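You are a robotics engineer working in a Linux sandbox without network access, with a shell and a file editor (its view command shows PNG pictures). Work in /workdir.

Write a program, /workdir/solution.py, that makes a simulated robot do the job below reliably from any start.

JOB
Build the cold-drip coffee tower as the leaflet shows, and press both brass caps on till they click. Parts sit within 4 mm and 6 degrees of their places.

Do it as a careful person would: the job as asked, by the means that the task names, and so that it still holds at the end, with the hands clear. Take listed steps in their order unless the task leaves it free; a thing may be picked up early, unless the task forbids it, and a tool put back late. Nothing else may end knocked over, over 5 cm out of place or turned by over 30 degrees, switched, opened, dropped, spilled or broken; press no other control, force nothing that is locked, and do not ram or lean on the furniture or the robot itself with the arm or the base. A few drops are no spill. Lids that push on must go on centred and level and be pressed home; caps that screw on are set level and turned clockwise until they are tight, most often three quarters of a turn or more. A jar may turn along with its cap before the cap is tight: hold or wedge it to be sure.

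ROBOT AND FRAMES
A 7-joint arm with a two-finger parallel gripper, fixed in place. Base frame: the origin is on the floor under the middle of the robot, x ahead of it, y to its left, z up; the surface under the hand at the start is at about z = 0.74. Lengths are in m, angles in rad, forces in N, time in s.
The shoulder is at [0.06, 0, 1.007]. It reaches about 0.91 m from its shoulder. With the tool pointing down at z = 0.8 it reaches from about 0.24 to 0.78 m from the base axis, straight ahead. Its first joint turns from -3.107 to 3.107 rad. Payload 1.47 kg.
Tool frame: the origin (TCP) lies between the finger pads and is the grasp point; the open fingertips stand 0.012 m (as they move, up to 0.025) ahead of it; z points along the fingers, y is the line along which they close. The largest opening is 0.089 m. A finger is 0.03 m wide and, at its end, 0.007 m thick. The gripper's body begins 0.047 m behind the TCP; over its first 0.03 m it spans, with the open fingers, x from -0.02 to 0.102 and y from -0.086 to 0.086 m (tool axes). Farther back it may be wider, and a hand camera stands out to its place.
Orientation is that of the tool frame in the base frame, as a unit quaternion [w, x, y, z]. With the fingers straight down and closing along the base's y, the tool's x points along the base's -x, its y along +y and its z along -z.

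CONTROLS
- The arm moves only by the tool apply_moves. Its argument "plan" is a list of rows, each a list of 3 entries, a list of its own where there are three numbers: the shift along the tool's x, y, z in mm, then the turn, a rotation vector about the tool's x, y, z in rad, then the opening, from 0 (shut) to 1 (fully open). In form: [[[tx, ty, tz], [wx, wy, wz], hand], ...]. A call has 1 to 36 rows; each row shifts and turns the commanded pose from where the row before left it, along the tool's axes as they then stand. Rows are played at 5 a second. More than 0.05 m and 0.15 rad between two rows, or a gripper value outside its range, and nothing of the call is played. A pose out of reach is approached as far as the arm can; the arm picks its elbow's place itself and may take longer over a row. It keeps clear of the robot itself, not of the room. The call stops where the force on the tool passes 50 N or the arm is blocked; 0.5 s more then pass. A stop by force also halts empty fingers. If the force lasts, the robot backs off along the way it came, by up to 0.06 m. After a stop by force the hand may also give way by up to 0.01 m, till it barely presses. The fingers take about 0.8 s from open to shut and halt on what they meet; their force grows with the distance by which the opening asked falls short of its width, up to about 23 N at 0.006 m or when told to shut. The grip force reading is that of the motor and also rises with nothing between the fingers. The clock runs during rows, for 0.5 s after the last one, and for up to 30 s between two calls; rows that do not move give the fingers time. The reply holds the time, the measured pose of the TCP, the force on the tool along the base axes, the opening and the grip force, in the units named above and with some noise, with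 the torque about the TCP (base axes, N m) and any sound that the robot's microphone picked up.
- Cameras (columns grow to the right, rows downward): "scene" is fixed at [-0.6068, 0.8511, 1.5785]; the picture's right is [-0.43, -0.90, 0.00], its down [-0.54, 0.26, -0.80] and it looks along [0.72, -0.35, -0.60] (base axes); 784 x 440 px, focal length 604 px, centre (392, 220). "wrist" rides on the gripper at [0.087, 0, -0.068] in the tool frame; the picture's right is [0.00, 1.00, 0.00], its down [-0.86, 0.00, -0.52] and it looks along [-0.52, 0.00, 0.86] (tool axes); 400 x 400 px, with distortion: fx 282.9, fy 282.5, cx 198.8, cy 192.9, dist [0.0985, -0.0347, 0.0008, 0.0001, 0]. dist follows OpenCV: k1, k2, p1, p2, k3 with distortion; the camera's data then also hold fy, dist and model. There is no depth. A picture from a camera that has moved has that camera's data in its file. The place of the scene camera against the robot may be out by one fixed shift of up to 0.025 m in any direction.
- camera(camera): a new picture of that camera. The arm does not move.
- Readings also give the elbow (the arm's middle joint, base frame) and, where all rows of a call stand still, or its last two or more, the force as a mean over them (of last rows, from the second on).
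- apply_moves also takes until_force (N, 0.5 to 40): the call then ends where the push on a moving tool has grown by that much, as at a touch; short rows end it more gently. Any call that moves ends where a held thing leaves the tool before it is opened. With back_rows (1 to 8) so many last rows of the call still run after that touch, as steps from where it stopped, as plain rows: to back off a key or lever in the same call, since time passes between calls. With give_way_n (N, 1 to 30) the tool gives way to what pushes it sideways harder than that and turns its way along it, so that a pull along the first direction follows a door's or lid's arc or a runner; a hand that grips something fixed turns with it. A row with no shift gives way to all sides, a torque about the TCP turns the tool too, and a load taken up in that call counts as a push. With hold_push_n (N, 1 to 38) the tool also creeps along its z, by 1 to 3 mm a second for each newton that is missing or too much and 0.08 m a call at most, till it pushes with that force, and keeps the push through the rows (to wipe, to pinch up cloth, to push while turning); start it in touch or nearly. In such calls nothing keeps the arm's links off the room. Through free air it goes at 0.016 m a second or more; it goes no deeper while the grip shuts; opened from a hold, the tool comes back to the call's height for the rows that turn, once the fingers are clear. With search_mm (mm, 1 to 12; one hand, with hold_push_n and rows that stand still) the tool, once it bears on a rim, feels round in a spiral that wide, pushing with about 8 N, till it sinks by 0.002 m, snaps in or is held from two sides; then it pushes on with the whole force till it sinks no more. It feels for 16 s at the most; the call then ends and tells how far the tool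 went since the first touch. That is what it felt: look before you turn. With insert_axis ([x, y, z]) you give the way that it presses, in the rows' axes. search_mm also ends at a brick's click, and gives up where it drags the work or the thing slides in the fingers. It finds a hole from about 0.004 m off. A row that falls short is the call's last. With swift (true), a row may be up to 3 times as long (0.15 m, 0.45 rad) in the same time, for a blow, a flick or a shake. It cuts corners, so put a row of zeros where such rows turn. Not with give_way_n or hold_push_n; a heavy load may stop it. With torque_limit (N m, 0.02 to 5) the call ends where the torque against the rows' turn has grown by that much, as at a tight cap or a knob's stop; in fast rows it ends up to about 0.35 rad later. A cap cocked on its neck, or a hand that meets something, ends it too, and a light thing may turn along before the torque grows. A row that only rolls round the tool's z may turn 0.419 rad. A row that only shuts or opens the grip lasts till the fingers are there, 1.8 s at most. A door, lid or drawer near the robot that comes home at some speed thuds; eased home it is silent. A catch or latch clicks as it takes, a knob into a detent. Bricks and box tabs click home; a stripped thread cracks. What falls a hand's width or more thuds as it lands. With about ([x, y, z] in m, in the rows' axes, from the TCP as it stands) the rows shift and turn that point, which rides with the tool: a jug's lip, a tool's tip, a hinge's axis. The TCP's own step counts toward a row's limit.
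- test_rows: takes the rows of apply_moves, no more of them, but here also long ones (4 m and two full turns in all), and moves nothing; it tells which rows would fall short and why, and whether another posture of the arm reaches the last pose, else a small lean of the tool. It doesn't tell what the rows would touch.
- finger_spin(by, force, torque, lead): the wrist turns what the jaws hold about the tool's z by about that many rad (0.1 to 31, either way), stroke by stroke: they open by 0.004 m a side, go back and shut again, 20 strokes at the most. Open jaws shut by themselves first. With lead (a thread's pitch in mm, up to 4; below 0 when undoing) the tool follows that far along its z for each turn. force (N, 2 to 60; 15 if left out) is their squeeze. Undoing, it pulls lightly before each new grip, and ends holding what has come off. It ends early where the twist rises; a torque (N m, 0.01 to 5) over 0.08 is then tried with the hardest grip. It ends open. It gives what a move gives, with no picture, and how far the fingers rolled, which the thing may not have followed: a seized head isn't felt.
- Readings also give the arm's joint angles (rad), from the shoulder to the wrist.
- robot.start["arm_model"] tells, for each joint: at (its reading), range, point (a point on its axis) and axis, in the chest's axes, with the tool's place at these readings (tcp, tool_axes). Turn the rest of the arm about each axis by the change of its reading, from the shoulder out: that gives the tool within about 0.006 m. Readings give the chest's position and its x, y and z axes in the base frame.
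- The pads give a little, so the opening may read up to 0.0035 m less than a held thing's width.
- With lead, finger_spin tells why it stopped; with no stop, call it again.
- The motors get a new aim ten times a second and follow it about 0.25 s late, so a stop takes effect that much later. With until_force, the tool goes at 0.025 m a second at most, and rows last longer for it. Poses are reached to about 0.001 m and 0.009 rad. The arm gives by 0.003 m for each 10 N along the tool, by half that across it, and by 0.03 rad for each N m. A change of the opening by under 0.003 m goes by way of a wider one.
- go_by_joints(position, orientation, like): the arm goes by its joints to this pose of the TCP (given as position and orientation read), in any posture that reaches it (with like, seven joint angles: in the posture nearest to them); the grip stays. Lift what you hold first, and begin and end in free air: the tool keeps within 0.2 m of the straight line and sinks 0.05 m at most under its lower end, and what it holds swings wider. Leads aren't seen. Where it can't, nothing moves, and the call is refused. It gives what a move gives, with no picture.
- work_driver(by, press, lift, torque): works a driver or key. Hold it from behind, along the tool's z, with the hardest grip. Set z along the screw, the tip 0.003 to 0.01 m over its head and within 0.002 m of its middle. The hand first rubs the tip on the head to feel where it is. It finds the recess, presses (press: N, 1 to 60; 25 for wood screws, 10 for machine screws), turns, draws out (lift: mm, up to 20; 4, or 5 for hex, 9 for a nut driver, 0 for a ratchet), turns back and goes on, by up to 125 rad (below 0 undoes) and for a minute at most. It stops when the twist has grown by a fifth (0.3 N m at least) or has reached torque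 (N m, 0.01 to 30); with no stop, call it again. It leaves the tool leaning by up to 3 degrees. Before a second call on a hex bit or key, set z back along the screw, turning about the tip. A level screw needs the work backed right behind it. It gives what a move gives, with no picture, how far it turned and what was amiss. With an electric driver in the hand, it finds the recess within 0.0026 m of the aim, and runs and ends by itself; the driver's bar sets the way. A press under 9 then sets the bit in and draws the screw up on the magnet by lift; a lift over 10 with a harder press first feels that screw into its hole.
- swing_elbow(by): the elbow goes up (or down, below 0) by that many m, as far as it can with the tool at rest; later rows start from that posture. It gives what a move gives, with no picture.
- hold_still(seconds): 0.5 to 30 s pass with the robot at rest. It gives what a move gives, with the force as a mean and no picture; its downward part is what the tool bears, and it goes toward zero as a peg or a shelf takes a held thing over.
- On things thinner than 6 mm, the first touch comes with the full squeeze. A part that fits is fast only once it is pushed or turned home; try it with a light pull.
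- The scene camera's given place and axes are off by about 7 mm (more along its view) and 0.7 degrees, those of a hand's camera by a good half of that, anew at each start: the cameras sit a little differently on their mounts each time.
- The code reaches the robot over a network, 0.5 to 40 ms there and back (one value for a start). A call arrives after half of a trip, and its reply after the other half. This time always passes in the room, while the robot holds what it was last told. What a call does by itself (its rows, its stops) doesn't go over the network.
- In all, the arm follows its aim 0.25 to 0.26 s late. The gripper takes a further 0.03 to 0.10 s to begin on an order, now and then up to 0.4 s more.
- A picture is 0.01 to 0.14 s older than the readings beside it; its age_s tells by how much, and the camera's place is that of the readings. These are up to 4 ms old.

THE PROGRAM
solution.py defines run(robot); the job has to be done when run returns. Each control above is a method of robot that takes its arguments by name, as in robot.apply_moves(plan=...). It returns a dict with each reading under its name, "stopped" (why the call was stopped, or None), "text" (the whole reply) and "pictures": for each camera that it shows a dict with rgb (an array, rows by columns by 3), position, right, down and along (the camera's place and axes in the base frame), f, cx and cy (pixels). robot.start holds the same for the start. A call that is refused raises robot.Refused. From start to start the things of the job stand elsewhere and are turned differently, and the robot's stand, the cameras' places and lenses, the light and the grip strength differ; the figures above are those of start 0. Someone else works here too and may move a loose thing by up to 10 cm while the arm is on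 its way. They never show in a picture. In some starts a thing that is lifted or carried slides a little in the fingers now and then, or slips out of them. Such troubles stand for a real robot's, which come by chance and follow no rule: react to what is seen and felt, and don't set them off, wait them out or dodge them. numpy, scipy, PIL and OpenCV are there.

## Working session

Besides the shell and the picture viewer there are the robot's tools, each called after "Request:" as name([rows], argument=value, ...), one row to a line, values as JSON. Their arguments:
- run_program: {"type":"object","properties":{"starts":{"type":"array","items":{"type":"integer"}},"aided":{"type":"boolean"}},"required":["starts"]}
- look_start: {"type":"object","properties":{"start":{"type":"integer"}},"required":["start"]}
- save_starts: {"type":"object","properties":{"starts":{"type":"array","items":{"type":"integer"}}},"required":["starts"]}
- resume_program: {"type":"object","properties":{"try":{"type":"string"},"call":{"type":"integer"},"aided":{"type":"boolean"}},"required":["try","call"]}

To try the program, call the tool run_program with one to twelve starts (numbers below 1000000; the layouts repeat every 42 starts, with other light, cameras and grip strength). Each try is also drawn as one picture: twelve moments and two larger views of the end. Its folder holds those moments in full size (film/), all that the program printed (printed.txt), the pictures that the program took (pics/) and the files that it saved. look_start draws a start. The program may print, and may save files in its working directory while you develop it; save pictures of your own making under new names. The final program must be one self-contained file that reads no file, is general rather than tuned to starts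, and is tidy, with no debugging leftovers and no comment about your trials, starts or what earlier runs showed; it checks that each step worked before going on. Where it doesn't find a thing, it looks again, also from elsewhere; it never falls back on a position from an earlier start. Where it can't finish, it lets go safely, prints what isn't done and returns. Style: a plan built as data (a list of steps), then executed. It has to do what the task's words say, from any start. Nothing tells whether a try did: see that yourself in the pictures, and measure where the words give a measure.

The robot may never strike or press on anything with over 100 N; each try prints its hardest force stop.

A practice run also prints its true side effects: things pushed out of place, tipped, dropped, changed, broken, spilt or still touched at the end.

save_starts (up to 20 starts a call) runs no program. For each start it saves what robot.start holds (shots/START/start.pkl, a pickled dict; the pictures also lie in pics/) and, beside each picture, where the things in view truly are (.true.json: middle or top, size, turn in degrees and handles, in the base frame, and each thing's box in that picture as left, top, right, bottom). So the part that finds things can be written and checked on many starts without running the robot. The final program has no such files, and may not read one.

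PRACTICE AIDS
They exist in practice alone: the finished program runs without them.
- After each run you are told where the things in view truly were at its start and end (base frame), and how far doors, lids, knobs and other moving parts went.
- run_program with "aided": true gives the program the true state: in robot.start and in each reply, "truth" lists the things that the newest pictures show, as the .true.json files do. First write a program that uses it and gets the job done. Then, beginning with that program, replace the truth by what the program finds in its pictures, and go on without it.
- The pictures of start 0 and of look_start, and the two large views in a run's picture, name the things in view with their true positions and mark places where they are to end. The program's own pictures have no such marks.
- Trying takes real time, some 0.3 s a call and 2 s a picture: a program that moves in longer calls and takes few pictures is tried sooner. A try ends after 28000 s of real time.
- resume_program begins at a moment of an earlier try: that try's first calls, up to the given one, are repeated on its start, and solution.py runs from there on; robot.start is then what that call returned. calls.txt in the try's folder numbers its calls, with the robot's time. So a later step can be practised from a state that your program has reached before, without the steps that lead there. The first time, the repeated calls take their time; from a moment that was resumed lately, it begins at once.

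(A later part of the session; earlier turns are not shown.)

```bash
cd /workdir && cat mk.sh && wc -l src/*.py dev/wrap.py && cat src/a_data.py && cat src/b_vision.py
```

```text
#!/bin/bash
# mk.sh [final]
cd /workdir; cat src/*.py > solution.py; [ "$1" = final ] || cat dev/wrap.py >> solution.py; python -c "import ast;ast.parse(open('solution.py').read())" && wc -l solution.py
  340 src/a_data.py
  431 src/b_vision.py
  300 src/c_room.py
   78 src/d_arm.py
  230 src/e_bench.py
  420 src/f_build.py
   99 dev/wrap.py
 1898 total
"""Builds the cold-drip coffee tower in the order of its leaflet.

Things are found by fitting their outlines to the wrist camera's pictures; the
same fit calibrates that camera. Each part is looked at before it is gripped,
in the hand before it is seated, and on the tower after it is let go.
"""
import copy
import itertools
from collections import Counter
from dataclasses import dataclass, replace
from functools import cache, cached_property
from operator import itemgetter
from typing import NamedTuple

import cv2
import numpy as np
from scipy.spatial import ConvexHull
from scipy.spatial.transform import Rotation

MM = 0.001
UP = np.array([0.0, 0.0, 1.0])
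TABLE = 0.7414
PIN = 66 * MM
UPRIGHT = 0.88  # cosine of the largest tilt at which a part still counts as upright
COST = itemgetter(0)


# ---------------------------------------------------------------- the plan

class Step(NamedTuple):
    action: str    # "fit" a loose part, or "press" a fitted one home
    part: str
    side: int      # 0 on the tower's axis, -1 or 1 on one of its two pins
    on: str        # the part that centres it
    height: float  # of the part's foot over the base's foot, mm
    travel: float  # from the first possible touch down to the seat, mm


PLAN = [
    Step("fit", "beaker", 0, "base", 18, 6),
    Step("fit", "dark post", 1, "base", 24, 22),
    Step("fit", "dark post", -1, "base", 24, 22),
    Step("fit", "dark shelf", 0, "dark post", 112, 32),
    Step("fit", "grounds cup", 0, "dark shelf", 106, 18),
    Step("fit", "mesh filter", 0, "grounds cup", 129, 31),
    Step("fit", "drip ring", 0, "grounds cup", 154, 6),
    Step("fit", "pale post", 1, "dark post", 124, 20),
    Step("fit", "pale post", -1, "dark post", 124, 20),
    Step("fit", "pale shelf", 0, "pale post", 204, 22),
    Step("fit", "brass cap", 1, "pale post", 216, 10),
    Step("press", "brass cap", 1, "pale post", 216, 10),
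    Step("fit", "brass cap", -1, "pale post", 216, 10),
    Step("press", "brass cap", -1, "pale post", 216, 10),
    Step("fit", "dripper", 0, "pale shelf", 196, 20),
    Step("fit", "water flask", 0, "dripper", 220, 12),
    Step("fit", "flask lid", 0, "water flask", 288, 6),
]


class Trouble(Exception):
    """Something did not work; the message says what."""


# ---------------------------------------------------------------- geometry

def turn(x=0.0, y=0.0, z=0.0):
    """The rotation matrix of a rotation vector."""
    return cv2.Rodrigues(np.array([x, y, z], float))[0]


def rotvec(matrix):
    return Rotation.from_matrix(matrix).as_rotvec()


def wrap(angle):
    return (angle + np.pi) % (2 * np.pi) - np.pi


def length(vectors):
    return np.sqrt(np.einsum("...i,...i", vectors, vectors))


def unit(vectors):
    return vectors / (length(vectors)[..., None] + 1e-12)


def circle(radius, height, count):
    angles = np.arange(count) * 2 * np.pi / count
    return np.c_[radius * np.cos(angles), radius * np.sin(angles), np.full(count, height)]


def disc(centre, radius, step):
    """A level grid of points around centre."""
    ticks = np.arange(-round(radius / step), round(radius / step) + 1) * step
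    x, y = np.meshgrid(ticks, ticks)
    inside = np.hypot(x, y) <= radius + step / 2
    return centre + np.c_[x[inside], y[inside], np.zeros(inside.sum())]


class Pose(NamedTuple):
    p: np.ndarray
    R: np.ndarray

    def __matmul__(self, other):
        return Pose(self.p + self.R @ other.p, self.R @ other.R)

    def inverse(self):
        return Pose(-self.p @ self.R, self.R.T)

    def outward(self, points):
        return np.asarray(points) @ self.R.T + self.p

    def inward(self, points):
        return (points - self.p) @ self.R

    def shifted(self, by):
        return Pose(self.p + by, self.R)

    def raised(self, by):
        return self.shifted(UP * by)

    @property
    def yaw(self):
        return np.arctan2(self.R[1, 0], self.R[0, 0])

    @property
    def tilt(self):
        return np.arccos(np.clip(self.R[2, 2], -1, 1))


# ---------------------------------------------------------------- the kit

class Hold(NamedTuple):
    """Where the pads go on an upright part, in mm."""
    width: float
    tip: float    # height of the fingertips
    floor: float  # no corner of a finger may go lower
    top: float    # where the gripped face ends


class Swatch(NamedTuple):
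    """A circle around a part's axis, in mm, that shows one of its colours."""
    radius: float
    height: float
    tint: tuple         # against the mat's: log red/green, blue/green, green
    matt: bool = False  # as bright from every side


@dataclass(eq=False)
class Shape:
    """A thing's form in mm, with the origin under the middle of its foot."""
    drums: tuple = ()   # upright cylinders: x, radius, low, high
    rims: tuple = ()    # round edges that show: x, radius, height
    boxes: tuple = ()   # y, half length, half width, height
    lines: tuple = ()   # other straight edges that show: start, end
    bore: float = 0     # inner radius of a see-through vessel
    rest: float = 0     # how high over the table it is kept
    count: int = 1
    hold: Hold = None
    swatches: tuple = ()
    spacing: float = 2.5  # of the outline's points along the rims

    @property
    def is_round(self):
        return not self.boxes and not self.lines

    @cached_property
    def height(self):
        return MM * max([drum[3] for drum in self.drums] + [box[3] for box in self.boxes] + [0])

    @cached_property
    def radius(self):
        return MM * max([drum[1] for drum in self.drums] + [box[2] for box in self.boxes] + [0])

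    @cached_property
    def outline(self):
        """Rows of point, tangent and bulge; a drum's side lies by its bulge off the axis."""
        rows = []

        def add_line(start, end, bulge=0.0, gap=2.5):
            start, span = np.array(start, float), np.subtract(end, start)
            count = max(1, int(length(span) / gap))
            rows.extend([*(start + span * (i + 0.5) / count) * MM, *unit(span), bulge * MM] for i in range(count))

        for x, radius, height in self.rims:
            for point in circle(radius, height, int(6.25 * max(8, radius) / self.spacing)):
                rows.append([*(point + [x, 0, 0]) * MM, -point[1] / radius, point[0] / radius, 0, 0])
        for (x, radius, low, high), side in itertools.product(self.drums, (-1, 1)):
            if high - low > 8:
                add_line([x, 0, low + 2], [x, 0, high - 2], side * radius)
        for y, dx, dy, height in self.boxes:
            corners = [[a * dx, y + b * dy, height] for a, b in ((1, 1), (-1, 1), (-1, -1), (1, -1))]
            for i in range(4):
                add_line(corners[i - 1], corners[i])
        for start, end in self.lines:
            add_line(start, end, gap=12)
        return np.array(rows)

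    @cached_property
    def hull(self):
        """Points all over its outside."""
        points = [circle(radius, height, 12) + [x, 0, 0] for x, radius, low, high in self.drums
                  for height in np.linspace(low, high, 2 + int((high - low) / 40))]
        for y, dx, dy, height in self.boxes:
            points.append(list(itertools.product(np.linspace(-dx, dx, 11), (y - dy, y, y + dy), (0, height))))
        return np.vstack(points) * MM

    @cached_property
    def toppled(self):
        """As it looks when it is not upright: its outside alone."""
        if not self.is_round:
            return self
        rims = {height: (0, radius - 0.3, height) for _, radius, *ends in sorted(self.drums) for height in ends}
        body = self.swatches[0]._replace(height=self.height / 2 / MM, matt=False)
        return replace(self, rims=tuple(rims.values()), bore=0, swatches=(body, *self.swatches[1:]), spacing=4)

    @cached_property
    def attitudes(self):
        """The ways in which a round part can lie: its tilt, and the height of its middle."""
        profile = np.array([(side * radius, height) for _, radius, *ends in self.drums
                            for height in ends for side in (-1, 1)]) * MM - [0, self.height / 2]
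        hull = ConvexHull(profile)
        return sorted((np.arctan2(abs(out), -up), -offset)
                      for (out, up, offset), face in zip(hull.equations, profile[hull.simplices])
                      if out > -1e-9 and np.clip(0, *np.sort(face @ [-up, out])) ** 2 < (0.1 * self.height) ** 2)

    def outline_from(self, eyes):
        """The rows of the outline that show from any of these places."""
        hidden = np.all([self.hides(self.outline[:, :3], eye) for eye in eyes], 0)
        return self.outline[~hidden | (self.outline[:, 6] != 0) | bool(self.bore)]

    def hides(self, points, eye):
        """Which points (in this shape's frame) lie behind it as seen from the eye."""
        start = points / MM
        ray = eye / MM - start
        ray[np.abs(ray) < 1e-9] = 1e-9
        skin = 0.3

        def slab(axis, low, high):
            ends = (np.array([[low + skin], [high - skin]]) - start[:, axis]) / ray[:, axis]
            return np.clip(np.sort(ends, axis=0), 0, 1)

        hidden = np.zeros(len(points), bool)
        for x, radius, low, high in self.drums:
            enter, leave = slab(2, low, high)
            off, way = start[:, :2] - [x, 0], ray[:, :2]
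            nearest = np.clip(-(off * way).sum(1) / (way * way).sum(1), enter, leave)
            hidden |= (enter < leave) & (length(off + nearest[:, None] * way) < radius - skin)
        for y, dx, dy, height in self.boxes:
            slabs = np.array([slab(0, -dx, dx), slab(1, y - dy, y + dy), slab(2, 0, height)])
            hidden |= slabs[:, 0].max(0) < slabs[:, 1].min(0)
        return hidden


def post_shape(body, total, tint):
    return Shape(drums=((0, 11, 0, body), (0, 5, body, total)), rims=((0, 11, body), (0, 11, 0.8), (0, 3.1, total)),
                 rest=8, count=2, hold=Hold(22, body - 26, 0, body),
                 swatches=(Swatch(3, body - 25, tint, True), Swatch(2, total - 10, (0.17, -0.7, -0.3))))


def shelf_shape(hole, tint):
    return Shape(boxes=((0, 82, 28, 12),), rims=((0, hole, 12), (-66, 6, 12), (66, 6, 12)), rest=12,
                 hold=Hold(56, 2, 1.5, 12), swatches=(Swatch((hole + 28) / 2, 12, tint, True),))


LEAFLET_SLOPE = np.radians(60)


def leaflet_shape():
    def spot(x, y):
        return x, y * np.cos(LEAFLET_SLOPE), 4 + y * np.sin(LEAFLET_SLOPE)

    return Shape(lines=(*((spot(-200, y), spot(200, y)) for y in (0, 8, 94, 182, 270, 300)),
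                        *((spot(x, 8), spot(x, 270)) for x in (-210, -201, -121, -40.5, 40.5, 121, 201, 210))))


SHAPES = {
    "base": Shape(boxes=((0, 95, 55, 24),), drums=((-66, 5, 24, 46), (66, 5, 24, 46)),
                  rims=((0, 29.25, 24),)),
    "rack": Shape(boxes=((-45, 80, 5, 12), (45, 80, 5, 12), (0, 5, 40, 10))),
    "peg board": Shape(boxes=((0, 95, 24, 8),), drums=tuple((x, 4, 8, 22) for x in (-75, -25, 25, 75))),
    "leaflet": leaflet_shape(),
    "beaker": Shape(drums=((0, 28, 0, 78),), rims=((0, 27.9, 78), (0, 25.4, 78.2), (0, 26.2, 0)), bore=25.5,
                    hold=Hold(56, 54, 0, 78), swatches=(Swatch(12, 30, (-0.1, 0.12, -0.15)),)),
    "dark post": post_shape(88, 120, tint=(0.2, -0.12, -1.0)),
    "pale post": post_shape(80, 102, tint=(0.15, -0.19, -0.42)),
    "dark shelf": shelf_shape(21, tint=(0.18, -0.04, -0.6)),
    "pale shelf": shelf_shape(14, tint=(0.1, -0.15, 0.0)),
    "grounds cup": Shape(drums=((0, 28, 18, 54), (0, 20, 0, 18)), bore=25.5,
                         rims=((0, 28, 54), (0, 25.4, 54.2), (0, 25.2, 23.5), (0, 20, 18), (0, 3, 23)),
                         hold=Hold(56, 30, 21, 54), swatches=(Swatch(14, 28, (0.19, -0.27, -0.42)),)),
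    "mesh filter": Shape(drums=((0, 23.4, 0, 2.6), (0, 3, 2.6, 19), (0, 6.5, 19, 30)),
                         rims=((0, 23.4, 2.6), (0, 6.4, 19)),
                         hold=Hold(13, 19, 4, 29), swatches=(Swatch(16, 2, (-0.06, 0.14, -0.17)),)),
    "drip ring": Shape(drums=((0, 28, 6, 16), (0, 24, 0, 6)), rims=((0, 27.8, 16), (0, 18, 16.3), (0, 28, 6)),
                       hold=Hold(56, 7.5, 6.5, 16), swatches=(Swatch(23, 16, (-0.06, 0.14, -0.95)),)),
    "brass cap": Shape(drums=((0, 11, 0, 12.6), (0, 7, 12.6, 17)), rims=((0, 11, 0.4), (0, 11, 12.6), (0, 7, 17)),
                       count=2, hold=Hold(22, 3.5, 2.5, 12.6), swatches=(Swatch(5, 8, (0.19, -0.87, -0.25)),)),
    "dripper": Shape(drums=((0, 20.8, 20, 36), (0, 12.3, 0, 20)),
                     rims=((0, 20.7, 36), (0, 17.7, 36.2), (0, 20.8, 20)),
                     hold=Hold(41.5, 23, 22, 36), swatches=(Swatch(12, 28, (0.19, -0.9, -0.3)),)),
    "water flask": Shape(drums=((0, 29, 14, 74), (0, 16, 0, 14)), bore=26.5,
                         rims=((0, 29, 74), (0, 26.5, 74.2), (0, 26.3, 19.3), (0, 16, 14), (0, 3, 19)),
                         hold=Hold(58, 50, 15, 74), swatches=(Swatch(12, 35, (-0.09, 0.1, -0.15)),)),
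    "flask lid": Shape(drums=((0, 29, 6, 12), (0, 9, 12, 28), (0, 25, 0, 6)),
                       rims=((0, 29, 12.2), (0, 28.9, 6.6), (0, 9, 26.2), (0, 9, 13.4), (0, 7, 28)),
                       hold=Hold(18, 16, 15, 26), swatches=(Swatch(20, 12, (0.155, -0.01, -0.6)),)),
}
PARTS = [name for name, shape in SHAPES.items() if shape.hold]


@dataclass(eq=False)
class Thing:
    name: str
    pose: Pose
    score: float = 0.0

    @property
    def is_upright(self):
        return self.pose.R[2, 2] > UPRIGHT

    @property
    def shape(self):
        return SHAPES[self.name] if self.is_upright else SHAPES[self.name].toppled

    @property
    def middle(self):
        return self.pose.outward(UP * self.shape.height / 2)

    @property
    def top(self):
        """The point of a round part's outside that lies over its middle."""
        tilt, shape = self.pose.tilt, self.shape
        return self.middle + UP / max(2 * abs(np.cos(tilt)) / shape.height, np.sin(tilt) / shape.radius)

    def outline_in(self, frame):
        pose, rows = frame.inverse() @ self.pose, self.shape.outline
        return np.c_[pose.outward(rows[:, :3]), rows[:, 3:6] @ pose.R.T, rows[:, 6]]


# ---------------------------------------------------------------- seeing

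OPEN = 0.089
FOUND = 0.38  # share of an outline that must meet edges for the thing to count as seen
GONE = 0.2    # with less than this share it is not there


def tip_depth(opening):
    """How far the fingertips stand ahead of the TCP; they swing on 55 mm links."""
    return np.sqrt(0.055 ** 2 - (opening / 2 - 0.009) ** 2) - 0.030


class Mount:
    """The wrist camera's pose in the tool frame, and its true focal length over the given one."""
< truncated lines 367-506 >
...s axis toward the line where the sight grazes it, per unit of bulge."""
    aside = np.cross(axes, to_eye)
    near = np.clip(bulge / (length(aside)[:, None] + 1e-9), -1, 1)
    return unit(aside) * np.sqrt(1 - near ** 2) + np.cross(unit(aside), axes) * near


def outline_match(views, group, others=()):
    """The share of the group's outline in sight that lies on edges, and how much is in sight."""
    edges = [match_edges(view, thing, others, 1.5) for view in views for thing in group]
    hits = sum((np.abs(e.gaps) < np.maximum(0.7, 0.5 * MM * length(e.slopes))).sum() for e in edges)
    seen = sum(len(e.gaps) for e in edges)
    return hits / (seen + 8), seen / len(group[0].shape.outline)


def edge_equations(edges, pivot, axes, reach):
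    """Weighted rows (shift, turn about the pivot, both along axes) and gaps for least squares."""
    met = ~np.isnan(edges.gaps)
    slopes, gaps = edges.slopes[met], edges.gaps[met]
    weights = 1 / np.sqrt(1 + (gaps / (0.3 * reach)) ** 2)
    rows = np.c_[slopes @ axes, np.cross(edges.points[met] - pivot, slopes) @ axes]
    return rows * weights[:, None], gaps * weights


def nudged(pose, change, pivot, axes):
    rotation = turn(*axes @ change[3:])
    return Pose(pivot + axes @ change[:3] + rotation @ (pose.p - pivot), rotation @ pose.R)


def fit(views, group, slack, others=(), reaches=(4, 3, 2, 1.5), axes=np.eye(3), pivot=None):
    """Moves the group of things as one body onto the edges; slack is the likely error (mm, degrees)."""
    stiffness = 1 / np.maximum(np.r_[np.multiply(slack[:3], MM), np.radians(slack[3:])], 1e-6) ** 2
    pivot = group[0].middle if pivot is None else pivot
    total = np.zeros(6)
    for reach in reaches:
        pairs = [edge_equations(match_edges(view, thing, others, reach), pivot, axes, reach)
                 for view in views for thing in group]
        rows, gaps = (np.concatenate(column) for column in zip(*pairs))
        change = np.linalg.solve(rows.T @ rows + np.diag(stiffness), rows.T @ gaps - stiffness * total)
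        total += change
        for thing in group:
            thing.pose = nudged(thing.pose, change, pivot, axes)


def calibrate(views, things, reaches, zoom_slack=1e-5):
    """Fits the camera's mount together with the things' places; the first thing lies flat on the table."""
    mount = views[0].mount
    slack = np.r_[zoom_slack, np.tile([0.005] * 3 + [0.02] * 3, 1 + len(things))]
    slack[9:12] = 1e-6
    things[0].pose = Pose(np.r_[things[0].pose.p[:2], TABLE], turn(z=things[0].pose.yaw))
    for reach in reaches:
        normal, right = np.diag(slack ** -2.0), np.zeros(len(slack))
        for view, (i, thing) in itertools.product(views, enumerate(things)):
            edges = match_edges(view, thing, things, reach)
            own, gaps = edge_equations(edges, thing.middle, np.eye(3), reach)
            depths = view.camera.inward(edges.points[~np.isnan(edges.gaps)])[:, 2]
            rows = np.c_[-depths * (own[:, :3] @ view.camera.R[:, 2]),
                         -edge_equations(edges, view.camera.p, view.tool.R, reach)[0], own]
            index = np.r_[0:7, 6 * i + 7:6 * i + 13]
            normal[np.ix_(index, index)] += rows.T @ rows
            right[index] += rows.T @ gaps
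        zoom, *changes = np.linalg.solve(normal, right)
        changes = np.reshape(changes, (-1, 6))
        mount.zoom *= 1 + zoom
        mount.pose = nudged(mount.pose, changes[0], mount.pose.p, np.eye(3))
        for thing, change in zip(things, changes[1:]):
            thing.pose = nudged(thing.pose, change, thing.middle, np.eye(3))
        for view in views:
            view.aim()


def agreement(views, outline, places, rotations):
    """How well the outline runs along edges, for each place and each rotation."""
    total = np.zeros((2, len(places), len(rotations)))
    batch = max(1, min(30000, 100000 // (len(rotations) * len(outline))))
    for view in views:
        to_camera = np.swapaxes(rotations, 1, 2) @ view.camera.R
        points, tangents = (np.moveaxis(part @ to_camera, -1, 0).astype(np.float32)
                            for part in (outline[:, :3], outline[:, 3:6]))
        bulge = outline[:, 6].astype(np.float32)
        origins = view.camera.inward(places).astype(np.float32)
        near = np.flatnonzero(np.abs(origins[:, :2]).max(1) < 0.7 * origins[:, 2] + np.abs(points).max())
        for first in range(0, len(near), batch):
            chunk = near[first:first + batch]
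            x, y, z = origins[chunk].T[..., None, None] + points[:, None]
            z = np.maximum(z, 0.02)
            x, y = x / z, y / z
            dx, dy = tangents[0] - x * tangents[2], tangents[1] - y * tangents[2]
            squared = dx * dx + dy * dy + 1e-6
            aside = bulge / z * np.sqrt(squared + (x * dy - y * dx) ** 2) / squared
            pixels = view.distort(x - dy * aside, y + dx * aside)
            field = sample(view.field, pixels.reshape(len(chunk), -1, 2)).reshape(*x.shape, 3)
            along = (field[..., 0] * (dx * dx - dy * dy) + field[..., 1] * 2 * dx * dy) / squared
            total[:, chunk] += along.sum(-1), field[..., 2].sum(-1)
    return total[0] / (total[1] + 0.7 * len(outline))


def thinned(rows, count):
    return rows[np.linspace(0, len(rows) - 1, min(count, len(rows))).astype(int)]


def best_poses(views, outline, places, rotations, count=1, apart=0.012):
    """The poses, no two at the same place, where the outline agrees best with the edges."""
    rotations = np.array(rotations)
    scores = np.hstack([agreement(views, outline, places, rotations[first:first + 100])
                        for first in range(0, len(rotations), 100)])
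    best, poses = scores.max(1), []
    while len(poses) < count and best.max() > -1:
        i = best.argmax()
        poses.append(Pose(places[i], rotations[scores[i].argmax()]))
        best[length(places[:, :2] - places[i, :2]) < apart] = -1
    return poses


def log_tint(views, points, others=()):
    """The median colour at the points as log red/green, blue/green and green; None if out of sight."""
    colours = np.vstack([sample(view.image, view.project(points)[None])[0][unhidden(view, points, others)]
                         for view in views])
    if not len(colours):
        return None
    red, green, blue = np.log(colours + 4).T
    return np.median([red - green, blue - green, green], axis=1)


def rate(views, thing, mat_tint, others=()):
    """Scores a thing by its outline, and lower the more its colour is off."""
    thing.score, _ = outline_match(views, [thing], others)
    for swatch in thing.shape.swatches if mat_tint is not None else ():
        points = thing.pose.outward(circle(swatch.radius, swatch.height, 12) * MM)
        tint = log_tint(views, points, [other for other in others if other is not thing])
        if tint is not None:
            spread = [0.08, 0.12, 0.18 if swatch.matt else 0.5] + np.abs(swatch.tint) * [0.3, 0.4, 0.15]
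            off = np.abs(tint - mat_tint - swatch.tint) / spread
            thing.score /= 1 + max(0.0, off.max() - 1) ** 2
    return thing


def spins(step, span=2 * np.pi):
    return [turn(z=angle) for angle in np.arange(0, span - 1e-6, step)]


def rest_slack(thing):
    """How far a thing's pose on the table may differ from a rough guess."""
    if thing.name == "base":
        return 10, 10, 2, 0, 0, 5
    return (5, 5, 1, 1, 1, 0) if thing.shape.is_round else (5, 5, 4, 5, 5, 5)


def plate_poses(views, shape, centre, radius):
    """Likely poses of a plate: first where its middle hole may be, then how it may lie around that."""
    outline = thinned(shape.outline, 60)
    hole = thinned(shape.outline[length(shape.outline[:, :2]) < 0.9 * shape.radius], 20)
    rests, tilts = [(0, [np.eye(3)])], [np.eye(3)]
    if shape.rest:
        rests += [(6, tilts[:]), (12, tilts[:]), (8, [turn(*0.28 * axis) for axis in circle(1, 0, 6)])]
        tilts += [turn(x=a) for a in (-0.32, -0.2, 0.2, 0.32)] + [turn(y=a) for a in (-0.14, -0.08, 0.08, 0.14)]
    middle = UP * shape.height
    hole, outline = (rows - np.r_[middle, 0, 0, 0, 0] for rows in (hole, outline))
    places = [pose.p for rest, rotations in rests
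              for pose in best_poses(views, hole, disc(centre + middle + UP * rest * MM, radius, 3 * MM), rotations, 30)]
    poses = []
    rotations = [spin @ tilt for spin in spins(np.radians(3), np.pi) for tilt in tilts]
    for rough in best_poses(views, outline, np.array(places), rotations, 4):
        nearby = rough.p + np.array(list(itertools.product((-2, 0, 2), repeat=3))) * MM
        rotations = [turn(z=rough.yaw + angle) @ tilt for angle in np.radians(np.arange(-4, 5)) for tilt in tilts]
        pose = best_poses(views, outline, nearby, rotations)[0]
        poses.append(pose.shifted(-pose.R @ middle))
    return poses


def find_upright(views, name, centre, radius, mat_tint, others=()):
    """Likely places of an upright thing around centre, which lies on the table; best first."""
    shape = SHAPES[name]
    if shape.is_round:
        places = disc(centre + UP * shape.rest * MM, radius, 3 * MM)
        poses = best_poses(views, thinned(shape.outline_from([UP * 0.4]), 36), places, [np.eye(3)], 8)
    else:
        poses = plate_poses(views, shape, centre, radius)
    things = [Thing(name, pose) for pose in poses]
    for thing in things:
        fit(views, [thing], rest_slack(thing), reaches=(3, 2, 1.5) if shape.is_round else (5, 4, 3, 2, 1.5))
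        rate(views, thing, mat_tint, others)
    return sorted(things, key=lambda thing: -thing.score)


def centred_outline(shape, eyes, count):
    """Some rows of the outline, as seen from the eyes, with the origin in the shape's middle."""
    return thinned(shape.outline_from(eyes), count) - np.r_[UP * shape.height / 2, 0, 0, 0, 0]


def thing_about(name, middle):
    """The thing whose middle has this pose."""
    return Thing(name, middle.shifted(-middle.R[:, 2] * SHAPES[name].height / 2))


def fallen_poses(views, clues, shape, tilt, places):
    """Rough poses of the middle of a round part that lies at this tilt: flat on the places, and propped up."""
    step = min(0.2, 0.008 / shape.height)
    eyes = [UP * shape.height / 2 + 0.4 * turn(y=tilt + off)[2] for off in (-0.3, 0.3)]
    outline = centred_outline(shape, eyes, 50)
    rotations = [spin @ turn(y=tilt) for spin in spins(step if np.sin(tilt) > 0.1 else 2 * np.pi)]
    flat, propped = [], []
    for clue in clues:
        for rough in best_poses([clue], outline, places, rotations, 3):
            ray = clue.camera.p - rough.p
            for found, rises, leans in ((flat, [0], [0]), (propped, range(0, 19, 3), range(-3, 4))):
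                nearby = np.vstack([disc(rough.p + ray * rise * MM / ray[2], 2 * MM, 2 * MM) for rise in rises])
                turns = [turn(z=a * step / 2) @ rough.R @ turn(y=b * step) for a in range(-2, 3) for b in leans]
                pose = best_poses(views, outline, nearby, turns)[0]
                found.append((-agreement(views, outline, pose.p[None], pose.R[None]).item(), pose))
    return [[pose for _, pose in sorted(found, key=COST)[:3]] for found in (flat, propped)]


def find_fallen(views, clues, name, floors, mat_tint, others):
    """Likely poses of a round part that lies, leans or stands on floors, each given by centre and radius."""
    shape, things = SHAPES[name].toppled, []
    slacks = (5, 5, 0.1, 0.1, 0.1, 10), (5, 5, 0.5, 5, 5, 10)
    for (tilt, height), (centre, radius) in itertools.product(shape.attitudes, floors):
        places = disc(centre + UP * height, radius, np.clip(radius / 20, 2 * MM, 4 * MM))
        for poses, slack in zip(fallen_poses(views, clues, shape, tilt, places), slacks):
            for pose, flip in itertools.product(poses, (np.eye(3), DOWN)):
                axes = pose.R @ flip
                eyes = [thing_about(name, Pose(pose.p, axes)).pose.inward(view.camera.p) for view in views]
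                along = pose.p + np.outer(np.arange(-0.5, 0.5, 0.02) * shape.height, axes[:, 2])
                thing = thing_about(name, best_poses(views, centred_outline(shape, eyes, 150), along, [axes])[0])
                fit(views, [thing], slack, others)
                things.append(rate(views, thing, mat_tint, others))
    return things


def find_nearby(views, thing, shifts, turns, others, slack=(1, 1, 1, 2, 2, 2)):
    """The thing at the best of the given shifts and turns from where it was taken to be."""
    outline = centred_outline(thing.shape, [thing.pose.inward(view.camera.p) for view in views], 80)
    poses = best_poses(views, outline, thing.middle + shifts, [rotation @ thing.pose.R for rotation in turns], 3, 0.003)
    things = [thing_about(thing.name, pose) for pose in poses]
    others = [other for other in others if other is not thing]
    for option in things:
        fit(views, [option], slack, others, (3, 2, 1.5))
        rate(views, option, None, others)
    return max(things, key=lambda option: option.score)


def find_stand(views, name, parts, others):
    """The best place, near the parts that are kept on it, of a stand."""
    views = [view.without(others) for view in views]
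    places = np.vstack([disc(np.r_[part.pose.p[:2], TABLE], 0.07, 4 * MM) for part in parts])
    poses = best_poses(views, thinned(SHAPES[name].outline, 50), places, spins(np.radians(4), np.pi), 4)
    things = [Thing(name, pose) for pose in poses]
    for thing in things:
        fit(views, [thing], (10, 10, 0, 0, 0, 5), others, (4, 3, 2))
        rate(views, thing, None, others)
    return max(things, key=lambda thing: thing.score)


def find_leaflet(views, base, heading):
    """The leaflet behind the base: its level lines give yaw and distance, the others its side."""
    outline = SHAPES["leaflet"].outline
    level = outline[(outline[:, 3] > 0.9) & (np.abs(outline[:, 0]) < 0.12)]
    things = []
    for yaw in heading - np.pi / 2 + np.radians(np.arange(-50, 50)):
        axes = turn(z=yaw)
        pose = best_poses(views, level, base.p + np.outer(np.arange(0.04, 0.45, 0.002), axes[:, 1]), [axes])[0]
        places = pose.p + np.outer(np.arange(-0.3, 0.3, 0.003), axes[:, 0])
        scores = agreement(views, outline[::3], places, axes[None])[:, 0]
        things.append(Thing("leaflet", Pose(places[scores.argmax()], axes), scores.max()))
    leaflet = max(things, key=lambda thing: thing.score)
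    fit(views, [leaflet], (10, 10, 0, 0, 0, 3))
    return rate(views, leaflet, None)


def overlap(one, other):
    """Whether one thing claims the other's spot, rather than lying beside it or on it."""
    lowest = other.pose.inward(one.pose.outward(one.shape.hull))[:, 2].min()
    if one.shape.is_round and any(lowest > (height - 8) * MM for *_, height in other.shape.boxes):
        return False
    ones, others = (thing.pose.outward(np.outer([0.25, 0.5, 0.75], UP * thing.shape.height)) for thing in (one, other))
    return length((ones[:, None] - others)[..., :2]).min() < 0.75 * (one.shape.radius + other.shape.radius)
```

```bash
cd /workdir && cat src/c_room.py && cat src/d_arm.py
```

```text
# ---------------------------------------------------------------- room to move

SHOULDER = np.array([0.06, 0.0, 1.007])
UPPER_ARM, FOREARM, WRIST_OFFSET, HAND = 0.298, 0.351, 0.076, 0.247
DOWN = np.diag([1.0, -1.0, -1.0])
FINGER = ((0, 7), (10, 8.5), (20, 10), (35, 16), (46, 24), (54, 30), (61, 36), (75, 42))  # mm from the tip, thickness
PALM = ((0, -50, -82, 35), (0, 0, -82, 35), (0, 50, -82, 35), (0, 0, -130, 48), (0, 0, -185, 48),
        (0, 0, -245, 55), (93, 0, -78, 32), (60, 0, -120, 30))  # balls: x, y, z, radius in mm
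PAD = 11  # mm from the fingertips to where the pads hold best


def bearing(point):
    return np.arctan2(point[1] - SHOULDER[1], point[0] - SHOULDER[0])


def hand(yaw, lean=0.0):
    """The tool's axes: fingers down, the camera's side toward yaw, the fingers leant that way."""
    return turn(z=yaw) @ turn(y=-lean) @ DOWN


def tipping(axis):
    """The rotation vector that takes the vertical to this axis."""
    return unit(np.cross(UP, axis + [1e-9, 0, 0])) * np.arccos(np.clip(axis[2], -1, 1))


def to_polar(tool):
    """Bearing, radius, height, yaw and two tilts of the tool, as seen from the shoulder."""
    heading = bearing(tool.p)
    axes = turn(z=-heading) @ tool.R @ DOWN
    tilt = tipping(axes[:, 2])
    yaw = Pose(tool.p, turn(*-tilt) @ axes).yaw
    return np.array([heading, length(tool.p[:2] - SHOULDER[:2]), tool.p[2], yaw, tilt[0], tilt[1]])


def from_polar(polar):
    heading, radius, height, yaw, *tilt = polar
    place = np.r_[SHOULDER[:2], 0] + turn(z=heading) @ [radius, 0, height]
    return Pose(place, turn(z=heading) @ turn(*tilt) @ hand(yaw))


def wrist_of(tool):
    axis = tool.R[:, 2]
    inward = SHOULDER - tool.p
    return tool.p - HAND * axis + WRIST_OFFSET * unit(inward - (inward @ axis) * axis)


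def spare_reach(tool):
    """How far the arm is from being stretched out or folded up."""
    span = length(wrist_of(tool) - SHOULDER)
    return min(UPPER_ARM + FOREARM - span, span - 0.17)


def strain(tool, lift):
    """How awkward the arm's posture is from this pose up to lift above it."""
    spare = min(spare_reach(tool), spare_reach(tool.raised(lift)))
    if spare < 0.004:
        return np.inf
    yaw, aside, inward = to_polar(tool)[3:]
    tilt = np.hypot(aside, inward + 0.2)
    if abs(yaw) > 2.6 or tilt > 1.5 or inward < -0.8:
        return np.inf
    return 3 * max(0, 1 - spare / 0.025) ** 2 + 0.1 * yaw ** 2 + 0.5 * tilt + 3 * max(0, tilt - 0.8) ** 2


def drawn_in(polar):
    """The same pose, nearer to the shoulder if it is too far."""
    polar = polar.copy()
    while polar[1] > 0.45 and spare_reach(from_polar(polar)) < 0.004:
        polar[1] -= 0.004
    return polar


def arm_points(tool):
    """Points along the forearm and the upper arm, with the elbow up."""
    wrist = wrist_of(tool)
    span, way = length(wrist - SHOULDER), unit(wrist - SHOULDER)
    along = (UPPER_ARM ** 2 - FOREARM ** 2 + span ** 2) / (2 * span)
    elbow = SHOULDER + along * way + np.sqrt(max(UPPER_ARM ** 2 - along ** 2, 0)) * unit(UP - way[2] * way)
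    return np.linspace(wrist, elbow, 7)


def hand_balls(opening):
    """The hand as rows of x, y, z, radius and the clearance that it should have."""
    tip = tip_depth(opening) / MM
    fingers = [(x, side * (opening / MM / 2 + out), tip - back, 0, 4 + back / 8)
               for side in (-1, 1) for x in np.linspace(-15, 15, 5) for back, out in ((0, 0), *FINGER)]
    return np.array(fingers + [(*ball, 22) for ball in PALM]) * MM


def is_near(tool, other):
    return length(tool.p - other.p) < 0.012 and abs(tool.R[:, 1] @ other.R[:, 1]) > 0.9


def beyond(*gaps):
    """The signed distance from a solid, given those from its faces."""
    gaps = np.stack(gaps, -1)
    return length(np.maximum(gaps, 0)) + np.minimum(gaps.max(-1), 0)


def distance_to(thing, points):
    """From points to a thing; an upright one counts as reaching down to the table."""
    x, y, z = np.moveaxis(thing.pose.inward(points) / MM, -1, 0)
    if thing.name == "leaflet":
        return MM * beyond(np.abs(x) - 210, z * np.cos(LEAFLET_SLOPE) - y * np.sin(LEAFLET_SLOPE) - 4, z - 266)
    shape = thing.shape
    under = -z - (1000 if thing.pose.tilt < 0.5 else 0)
    gaps = [beyond(np.abs(x) - dx, np.abs(y - at) - dy, z - high, under) for at, dx, dy, high in shape.boxes]
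    for at, radius, _, high in shape.drums:
        out = np.hypot(x - at, y)
        hollow = shape.bore - out if 0 < shape.bore < radius else under
        gaps.append(beyond(out - radius, hollow, z - high))
    return MM * np.min(gaps, 0)


class Room:
    """The space that the things leave for the arm."""

    def __init__(self, things, snags=()):
        self.things, self.snags = things, snags
        kit = [thing.middle for thing in things if thing.name != "leaflet"] + [SHOULDER]
        self.border = ConvexHull(np.vstack([point + circle(0.07, 0, 8) for point in kit])[:, :2]).equations

    def leeway(self, tools, opening, load=(), margin=0.0):
        """For each tool pose the least clearance, as a share of the one wished for; load is held points."""
        balls = np.vstack([hand_balls(opening), *([*point, 0, 0.005] for point in load)])
        centres = np.array([np.vstack([tool.outward(balls[:, :3]), arm_points(tool)]) for tool in tools])
        radii, wishes = np.vstack([balls[:, 3:], np.tile([0.05, 0.03], (centres.shape[1] - len(balls), 1))]).T
        gaps = np.min([distance_to(thing, centres) for thing in self.things], 0)
        gaps = np.minimum(gaps, centres[..., 2] - TABLE + 2 * MM * (radii == 0))
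        return np.minimum(((gaps - radii) / (wishes + margin)).min(1), 1)

    def trespass(self, tool):
        """How far the camera or the wrist goes low outside the kit, where strange things may stand."""
        points = tool.outward(np.array(PALM[3:-1])[:, :3] * MM)
        out = (points[:, :2] @ self.border[:, :2].T + self.border[:, 2]).max(1)
        return max(0.0, np.minimum(out + 0.03, TABLE + 0.2 - points[:, 2]).max())

    def costs(self, tools, opening, lift):
        """How awkward each tool pose is to come down to from lift above it; infinite where it can't be done."""
        costs = np.array([strain(tool, lift) + 3 * sum(is_near(tool, snag) for snag in self.snags) for tool in tools])
        reached = np.flatnonzero(np.isfinite(costs))
        if len(reached):
            leeway = self.leeway([tools[i] for i in reached], opening)
            trespass = np.array([self.trespass(tools[i]) for i in reached])
            costs[reached] += np.where(leeway > 0.2, 10 * (1 - leeway) ** 2 + 30 * trespass, np.inf)
        return costs

    def route(self, start, goal, opening, load=()):
        """Tool poses up from start, over everything and down to goal; both are given in polar form."""
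        def leeway(*corners):
            tools = [from_polar(corners[0]), *sweep(corners[0], corners[-1], 4)]
            return self.leeway(tools, opening, load, margin=0.015).min()

        near = length(from_polar(start).p[:2] - from_polar(goal).p[:2]) < 0.03 and abs(start[3] - goal[3]) < 0.4
        wishes = leeway(start), min(leeway(start), leeway(goal)) if near else 1, leeway(goal)
        hang = max([0.025, *(point[2] for point in load)])
        lowest = max(min(start[2], goal[2]), 0 if near else TABLE + 0.095 + hang)
        options = []
        for height in np.arange(min(lowest, 1.25), 1.26, 0.025):
            up, over = (drawn_in(np.r_[end[:2], max(end[2], height), end[3:]]) for end in (start, goal))
            legs = (start, up), (up, over), (over, goal)
            options.append((max(wish - leeway(*leg) for leg, wish in zip(legs, wishes)), height, legs))
            if options[-1][0] < 0.1:
                break
        lack, _, legs = min(options)
        if lack > 0.6:
            raise Trouble("there is no free way for the arm")
        return [tool for leg in legs for tools in [sweep(*leg)] for tool in tools + tools[-1:]]


def sweep(start, goal, per_row=1):
    """Tool poses from one polar pose to another, as far apart as the rows of a call may be."""
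    change = goal - start
    shift = length(change[:3] * [max(start[1], goal[1]), 1, 1])
    twist = abs(change[0] + change[3]) + length(change[4:]) + abs(change[0]) * max(length(start[4:]), length(goal[4:]))
    count = per_row * int(np.ceil(max(shift / 0.04, twist / 0.13)))
    return [from_polar(start + change * (i + 1) / count) for i in range(count)]


class Grip(NamedTuple):
    cost: float
    tool: Pose    # in the part's frame
    width: float  # of the part between the pads
    play: float   # between each pad and the part as the fingers come down

    @property
    def opening(self):
        return self.width + 2 * self.play


def grips_at(cost, axes, offset, height, width):
    """A roomy and a tight grip with the pads at this offset and height in the part's frame, in mm."""
    place = np.array([offset, 0, height]) * MM - axes[:, 2] * (tip_depth(width * MM) - PAD * MM)
    return [Grip(cost + risk, Pose(place, axes), width * MM, play * MM) for play, risk in ((6, 0), (3, 1))]


@cache
def grips(shape):
    """Ways to hold an upright part, the surest first."""
    hold, options = shape.hold, []
    for lean in np.linspace(-0.6, 0.6, 17 if shape.is_round else 13):
        cost = 2 * abs(lean) + 6 * lean ** 2
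        if shape.is_round:
            lowest = hold.floor + PAD * np.cos(lean) + 15 * abs(np.sin(lean))
            for offset in (0, -9, 9):
                options += grips_at(cost + abs(offset) / 3, hand(0, lean), offset,
                                    max(hold.tip + PAD / np.cos(lean), lowest), hold.width)
            continue
        rolls = 0, -0.08, 0.08, -0.14, 0.14, -0.21, 0.21, -0.28, 0.28
        offsets = 0, -18, 18, -36, 36, -52, 52, -67, 67
        for roll, offset, bite in itertools.product(rolls, offsets, (10, 6.5, 3.5)):
            height = hold.top - bite - hold.width / 2 * abs(np.tan(roll)) + PAD * np.cos(lean)
            options += grips_at(cost + 18 * abs(roll) + (offset / 35) ** 2 + (10 - bite) ** 2 / 25,
                                turn(x=roll) @ hand(0, lean), offset - PAD * np.sin(lean), height, hold.width)
    return sorted(options, key=COST)


@cache
def cross_grips(shape):
    """Ways to hold a toppled round part: across its widest drum, from any side."""
    _, radius, low, high = shape.drums[0]
    options = []
    leans, rolls = np.radians(np.arange(-180, 180, 6)), np.radians(np.arange(-30, 31, 10))
    for lean, roll, along, shallow in itertools.product(leans, rolls, (0, -0.27, 0.27), (0, 6)):
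        sunk = PAD * abs(np.sin(lean)) + 15 * abs(np.cos(lean))  # how far the fingers reach past the axis
        offset = -np.sign(lean) * min(shallow + max(0, sunk + 2 - radius), sunk - 4)
        spin = Pose(np.zeros(3), turn(z=roll))
        options += [grip._replace(tool=spin @ grip.tool) for grip in grips_at(
            4 * along ** 2 + 4 * abs(roll) + shallow / 6, hand(0, lean), offset, low + (0.5 + along) * (high - low), 2 * radius)]
    return sorted((grip for grip in options if grip.tool.inward(shape.hull)[:, 2].min() > -0.036), key=COST)


def lean_of(tool):
    return np.arctan2(tool.R[2, 0], -tool.R[2, 2])


def stance(shape, grip, tilt):
    """The tool's pose over a spot for setting a part down at a tilt; the part may tip the last bit by itself."""
    swing = -np.sign(lean_of(grip.tool)) * tilt
    if shape.is_round:
        foot = length(shape.hull[shape.hull[:, 2] == 0]).max()
        give = 0.3 if tilt else 0.4 * np.arctan(2 * foot / shape.height)
        lean = lean_of(grip.tool) + swing
        swing += np.clip(np.clip(lean, -0.4, 0.6) - lean, -give, give)
    part = Pose(np.zeros(3), turn(*swing * grip.tool.R[:, 1]))
    tool = part @ grip.tool
    lowest = min(part.outward(shape.hull)[:, 2].min(), tool.outward(hand_balls(grip.opening)[:, :3])[:, 2].min() - 2 * MM)
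    return tool.shifted(-np.r_[part.outward(UP * shape.height / 2)[:2], lowest])


def likenesses(shape, pose):
    """The poses in which a part looks the same; for a round one on its side, those whose y is level."""
    axis = pose.R[:, 2]
    on_side = shape.is_round and abs(axis[2]) < UPRIGHT
    axes = turn(z=np.arctan2(axis[1], axis[0])) @ turn(y=pose.tilt) if on_side else pose.R
    return [Pose(pose.p, axes @ spin) for spin in spins(np.pi / 18 if shape.is_round and not on_side else np.pi)]


def headroom(shape):
    """How far above its grip the hand is clear of a part and sees it."""
    return max(0.055, shape.height - shape.hold.tip * MM + 0.02)


def best_tool(room, shape, pose, in_part, opening, lift):
    """The cost and the tool's pose for holding a part at this pose, given the tool's pose in the part's frame."""
    tools = [like @ in_part for like in likenesses(shape, pose)]
    costs = room.costs(tools, opening, lift)
    return costs.min(), tools[costs.argmin()]


def seating_tool(room, step, seat, grip):
    return best_tool(room, SHAPES[step.part], seat, grip.tool, grip.width + 2 * MM, (step.travel + 20) * MM)


class Take(NamedTuple):
    """A way to pick a part up."""
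    cost: float
    part: Thing = None
    grip: Grip = None
    tool: Pose = None


def take_with(room, part, grip):
    cost, tool = best_tool(room, part.shape, part.pose, grip.tool, grip.opening, headroom(part.shape))
    return Take(cost + grip.cost, part, grip, tool)


def best_take(room, part, step=None, seat=None):
    """The best way to take an upright part; given a step and its seat, one with which it can be seated too."""
    best = Take(np.inf)
    for grip in grips(part.shape) if part.is_upright else ():
        if grip.cost >= best.cost:
            break
        take = take_with(room, part, grip)
        if step and take.cost < best.cost:
            take = take._replace(cost=take.cost + seating_tool(room, step, seat, grip)[0])
        best = min(best, take, key=COST)
    return best


# ---------------------------------------------------------------- the arm

class Arm:
    """The robot's controls, in terms of tool poses."""

    def __init__(self, robot):
        self.robot, self.mount = robot, Mount()
        self.jaws = OPEN
        self.sounds = []
        self.read(robot.start)
        self.aim = self.pose  # the commanded pose

    def read(self, reply):
        w, x, y, z = reply["orientation"]
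        self.pose = Pose(np.array(reply["position"]), Rotation.from_quat([x, y, z, w]).as_matrix())
        self.force = np.array(reply.get("mean force", reply["contact_force"]))
        self.opening, self.stopped = reply["opening"], reply["stopped"]
        self.joints = np.array(reply["joint angles"])
        if reply.get("heard"):
            self.sounds.append(str(reply["heard"]))

    @property
    def polar(self):
        polar = to_polar(self.aim)
        polar[3] = wrap(polar[3] + self.joints[6]) - self.joints[6]
        return polar

    def follow(self, tools, **options):
        """Commands the poses, one a row; tells whether the arm got through without a stop."""
        for first in range(0, len(tools), 36):
            path = [self.aim, *tools[first:first + 36]]
            moves = [before.inverse() @ after for before, after in zip(path, path[1:])]
            rows = [[(move.p / MM).tolist(), rotvec(move.R).tolist(), min(1.0, self.jaws / OPEN)] for move in moves]
            self.read(self.robot.apply_moves(plan=rows, **options))
            self.aim = path[-1]
            lag = self.pose.p - self.aim.p
            if not self.stopped and length(lag) > (6 + length(self.force)) * MM:
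                self.stopped = "it fell short"
            if self.stopped:
                way = unit(path[-1].p - path[0].p)
                self.aim = self.aim.shifted(way * (way @ lag)) if "on the row's line" in self.stopped else self.pose
                return False
            if length(self.force) < 2 and len(rows) > 3:
                self.aim = Pose(self.aim.p + 0.3 * lag, self.aim.R @ turn(*0.3 * rotvec(self.aim.R.T @ self.pose.R)))
        return True

    def settle(self):
        self.read(self.robot.hold_still(seconds=0.5))
        self.aim = self.pose

    def untwist(self):
        """Brings the joints back to their plain posture; the tool must be high in free air."""
        like = self.joints * [0, 1, 0, 1, 0, 1, 0] + [self.polar[0], 0, 0, 0, 0, 0, -self.polar[3]]
        x, y, z, w = Rotation.from_matrix(self.pose.R).as_quat().tolist()
        self.read(self.robot.go_by_joints(position=self.pose.p.tolist(), orientation=[w, x, y, z], like=like.tolist()))
        self.aim = self.pose

    def line(self, goal, step=0.02, rest=0, **options):
        """Goes straight to the goal and stays there for some rows."""
        shift, twist = goal.p - self.aim.p, rotvec(self.aim.R.T @ goal.R)
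        count = max(1, int(np.ceil(max(length(shift) / step, length(twist) / 0.1))))
        shares = np.minimum(np.arange(1, count + rest + 1) / count, 1)
        return self.follow([Pose(self.aim.p + s * shift, self.aim.R @ turn(*s * twist)) for s in shares], **options)

    def ease(self, goal, until_force=5):
        """Goes gently to the goal or to a touch, making up for how far the tool is off its aim."""
        amended = Pose(goal.p + self.aim.p - self.pose.p, goal.R @ self.pose.R.T @ self.aim.R)
        return self.line(amended, step=0.002, until_force=until_force)

    def set_jaws(self, opening):
        self.jaws = opening
        self.follow([self.aim] * 2)

    def look(self):
        picture = self.robot.camera(camera="wrist")["pictures"]["wrist"]
        return View(picture, self.pose, self.opening, self.mount)
```

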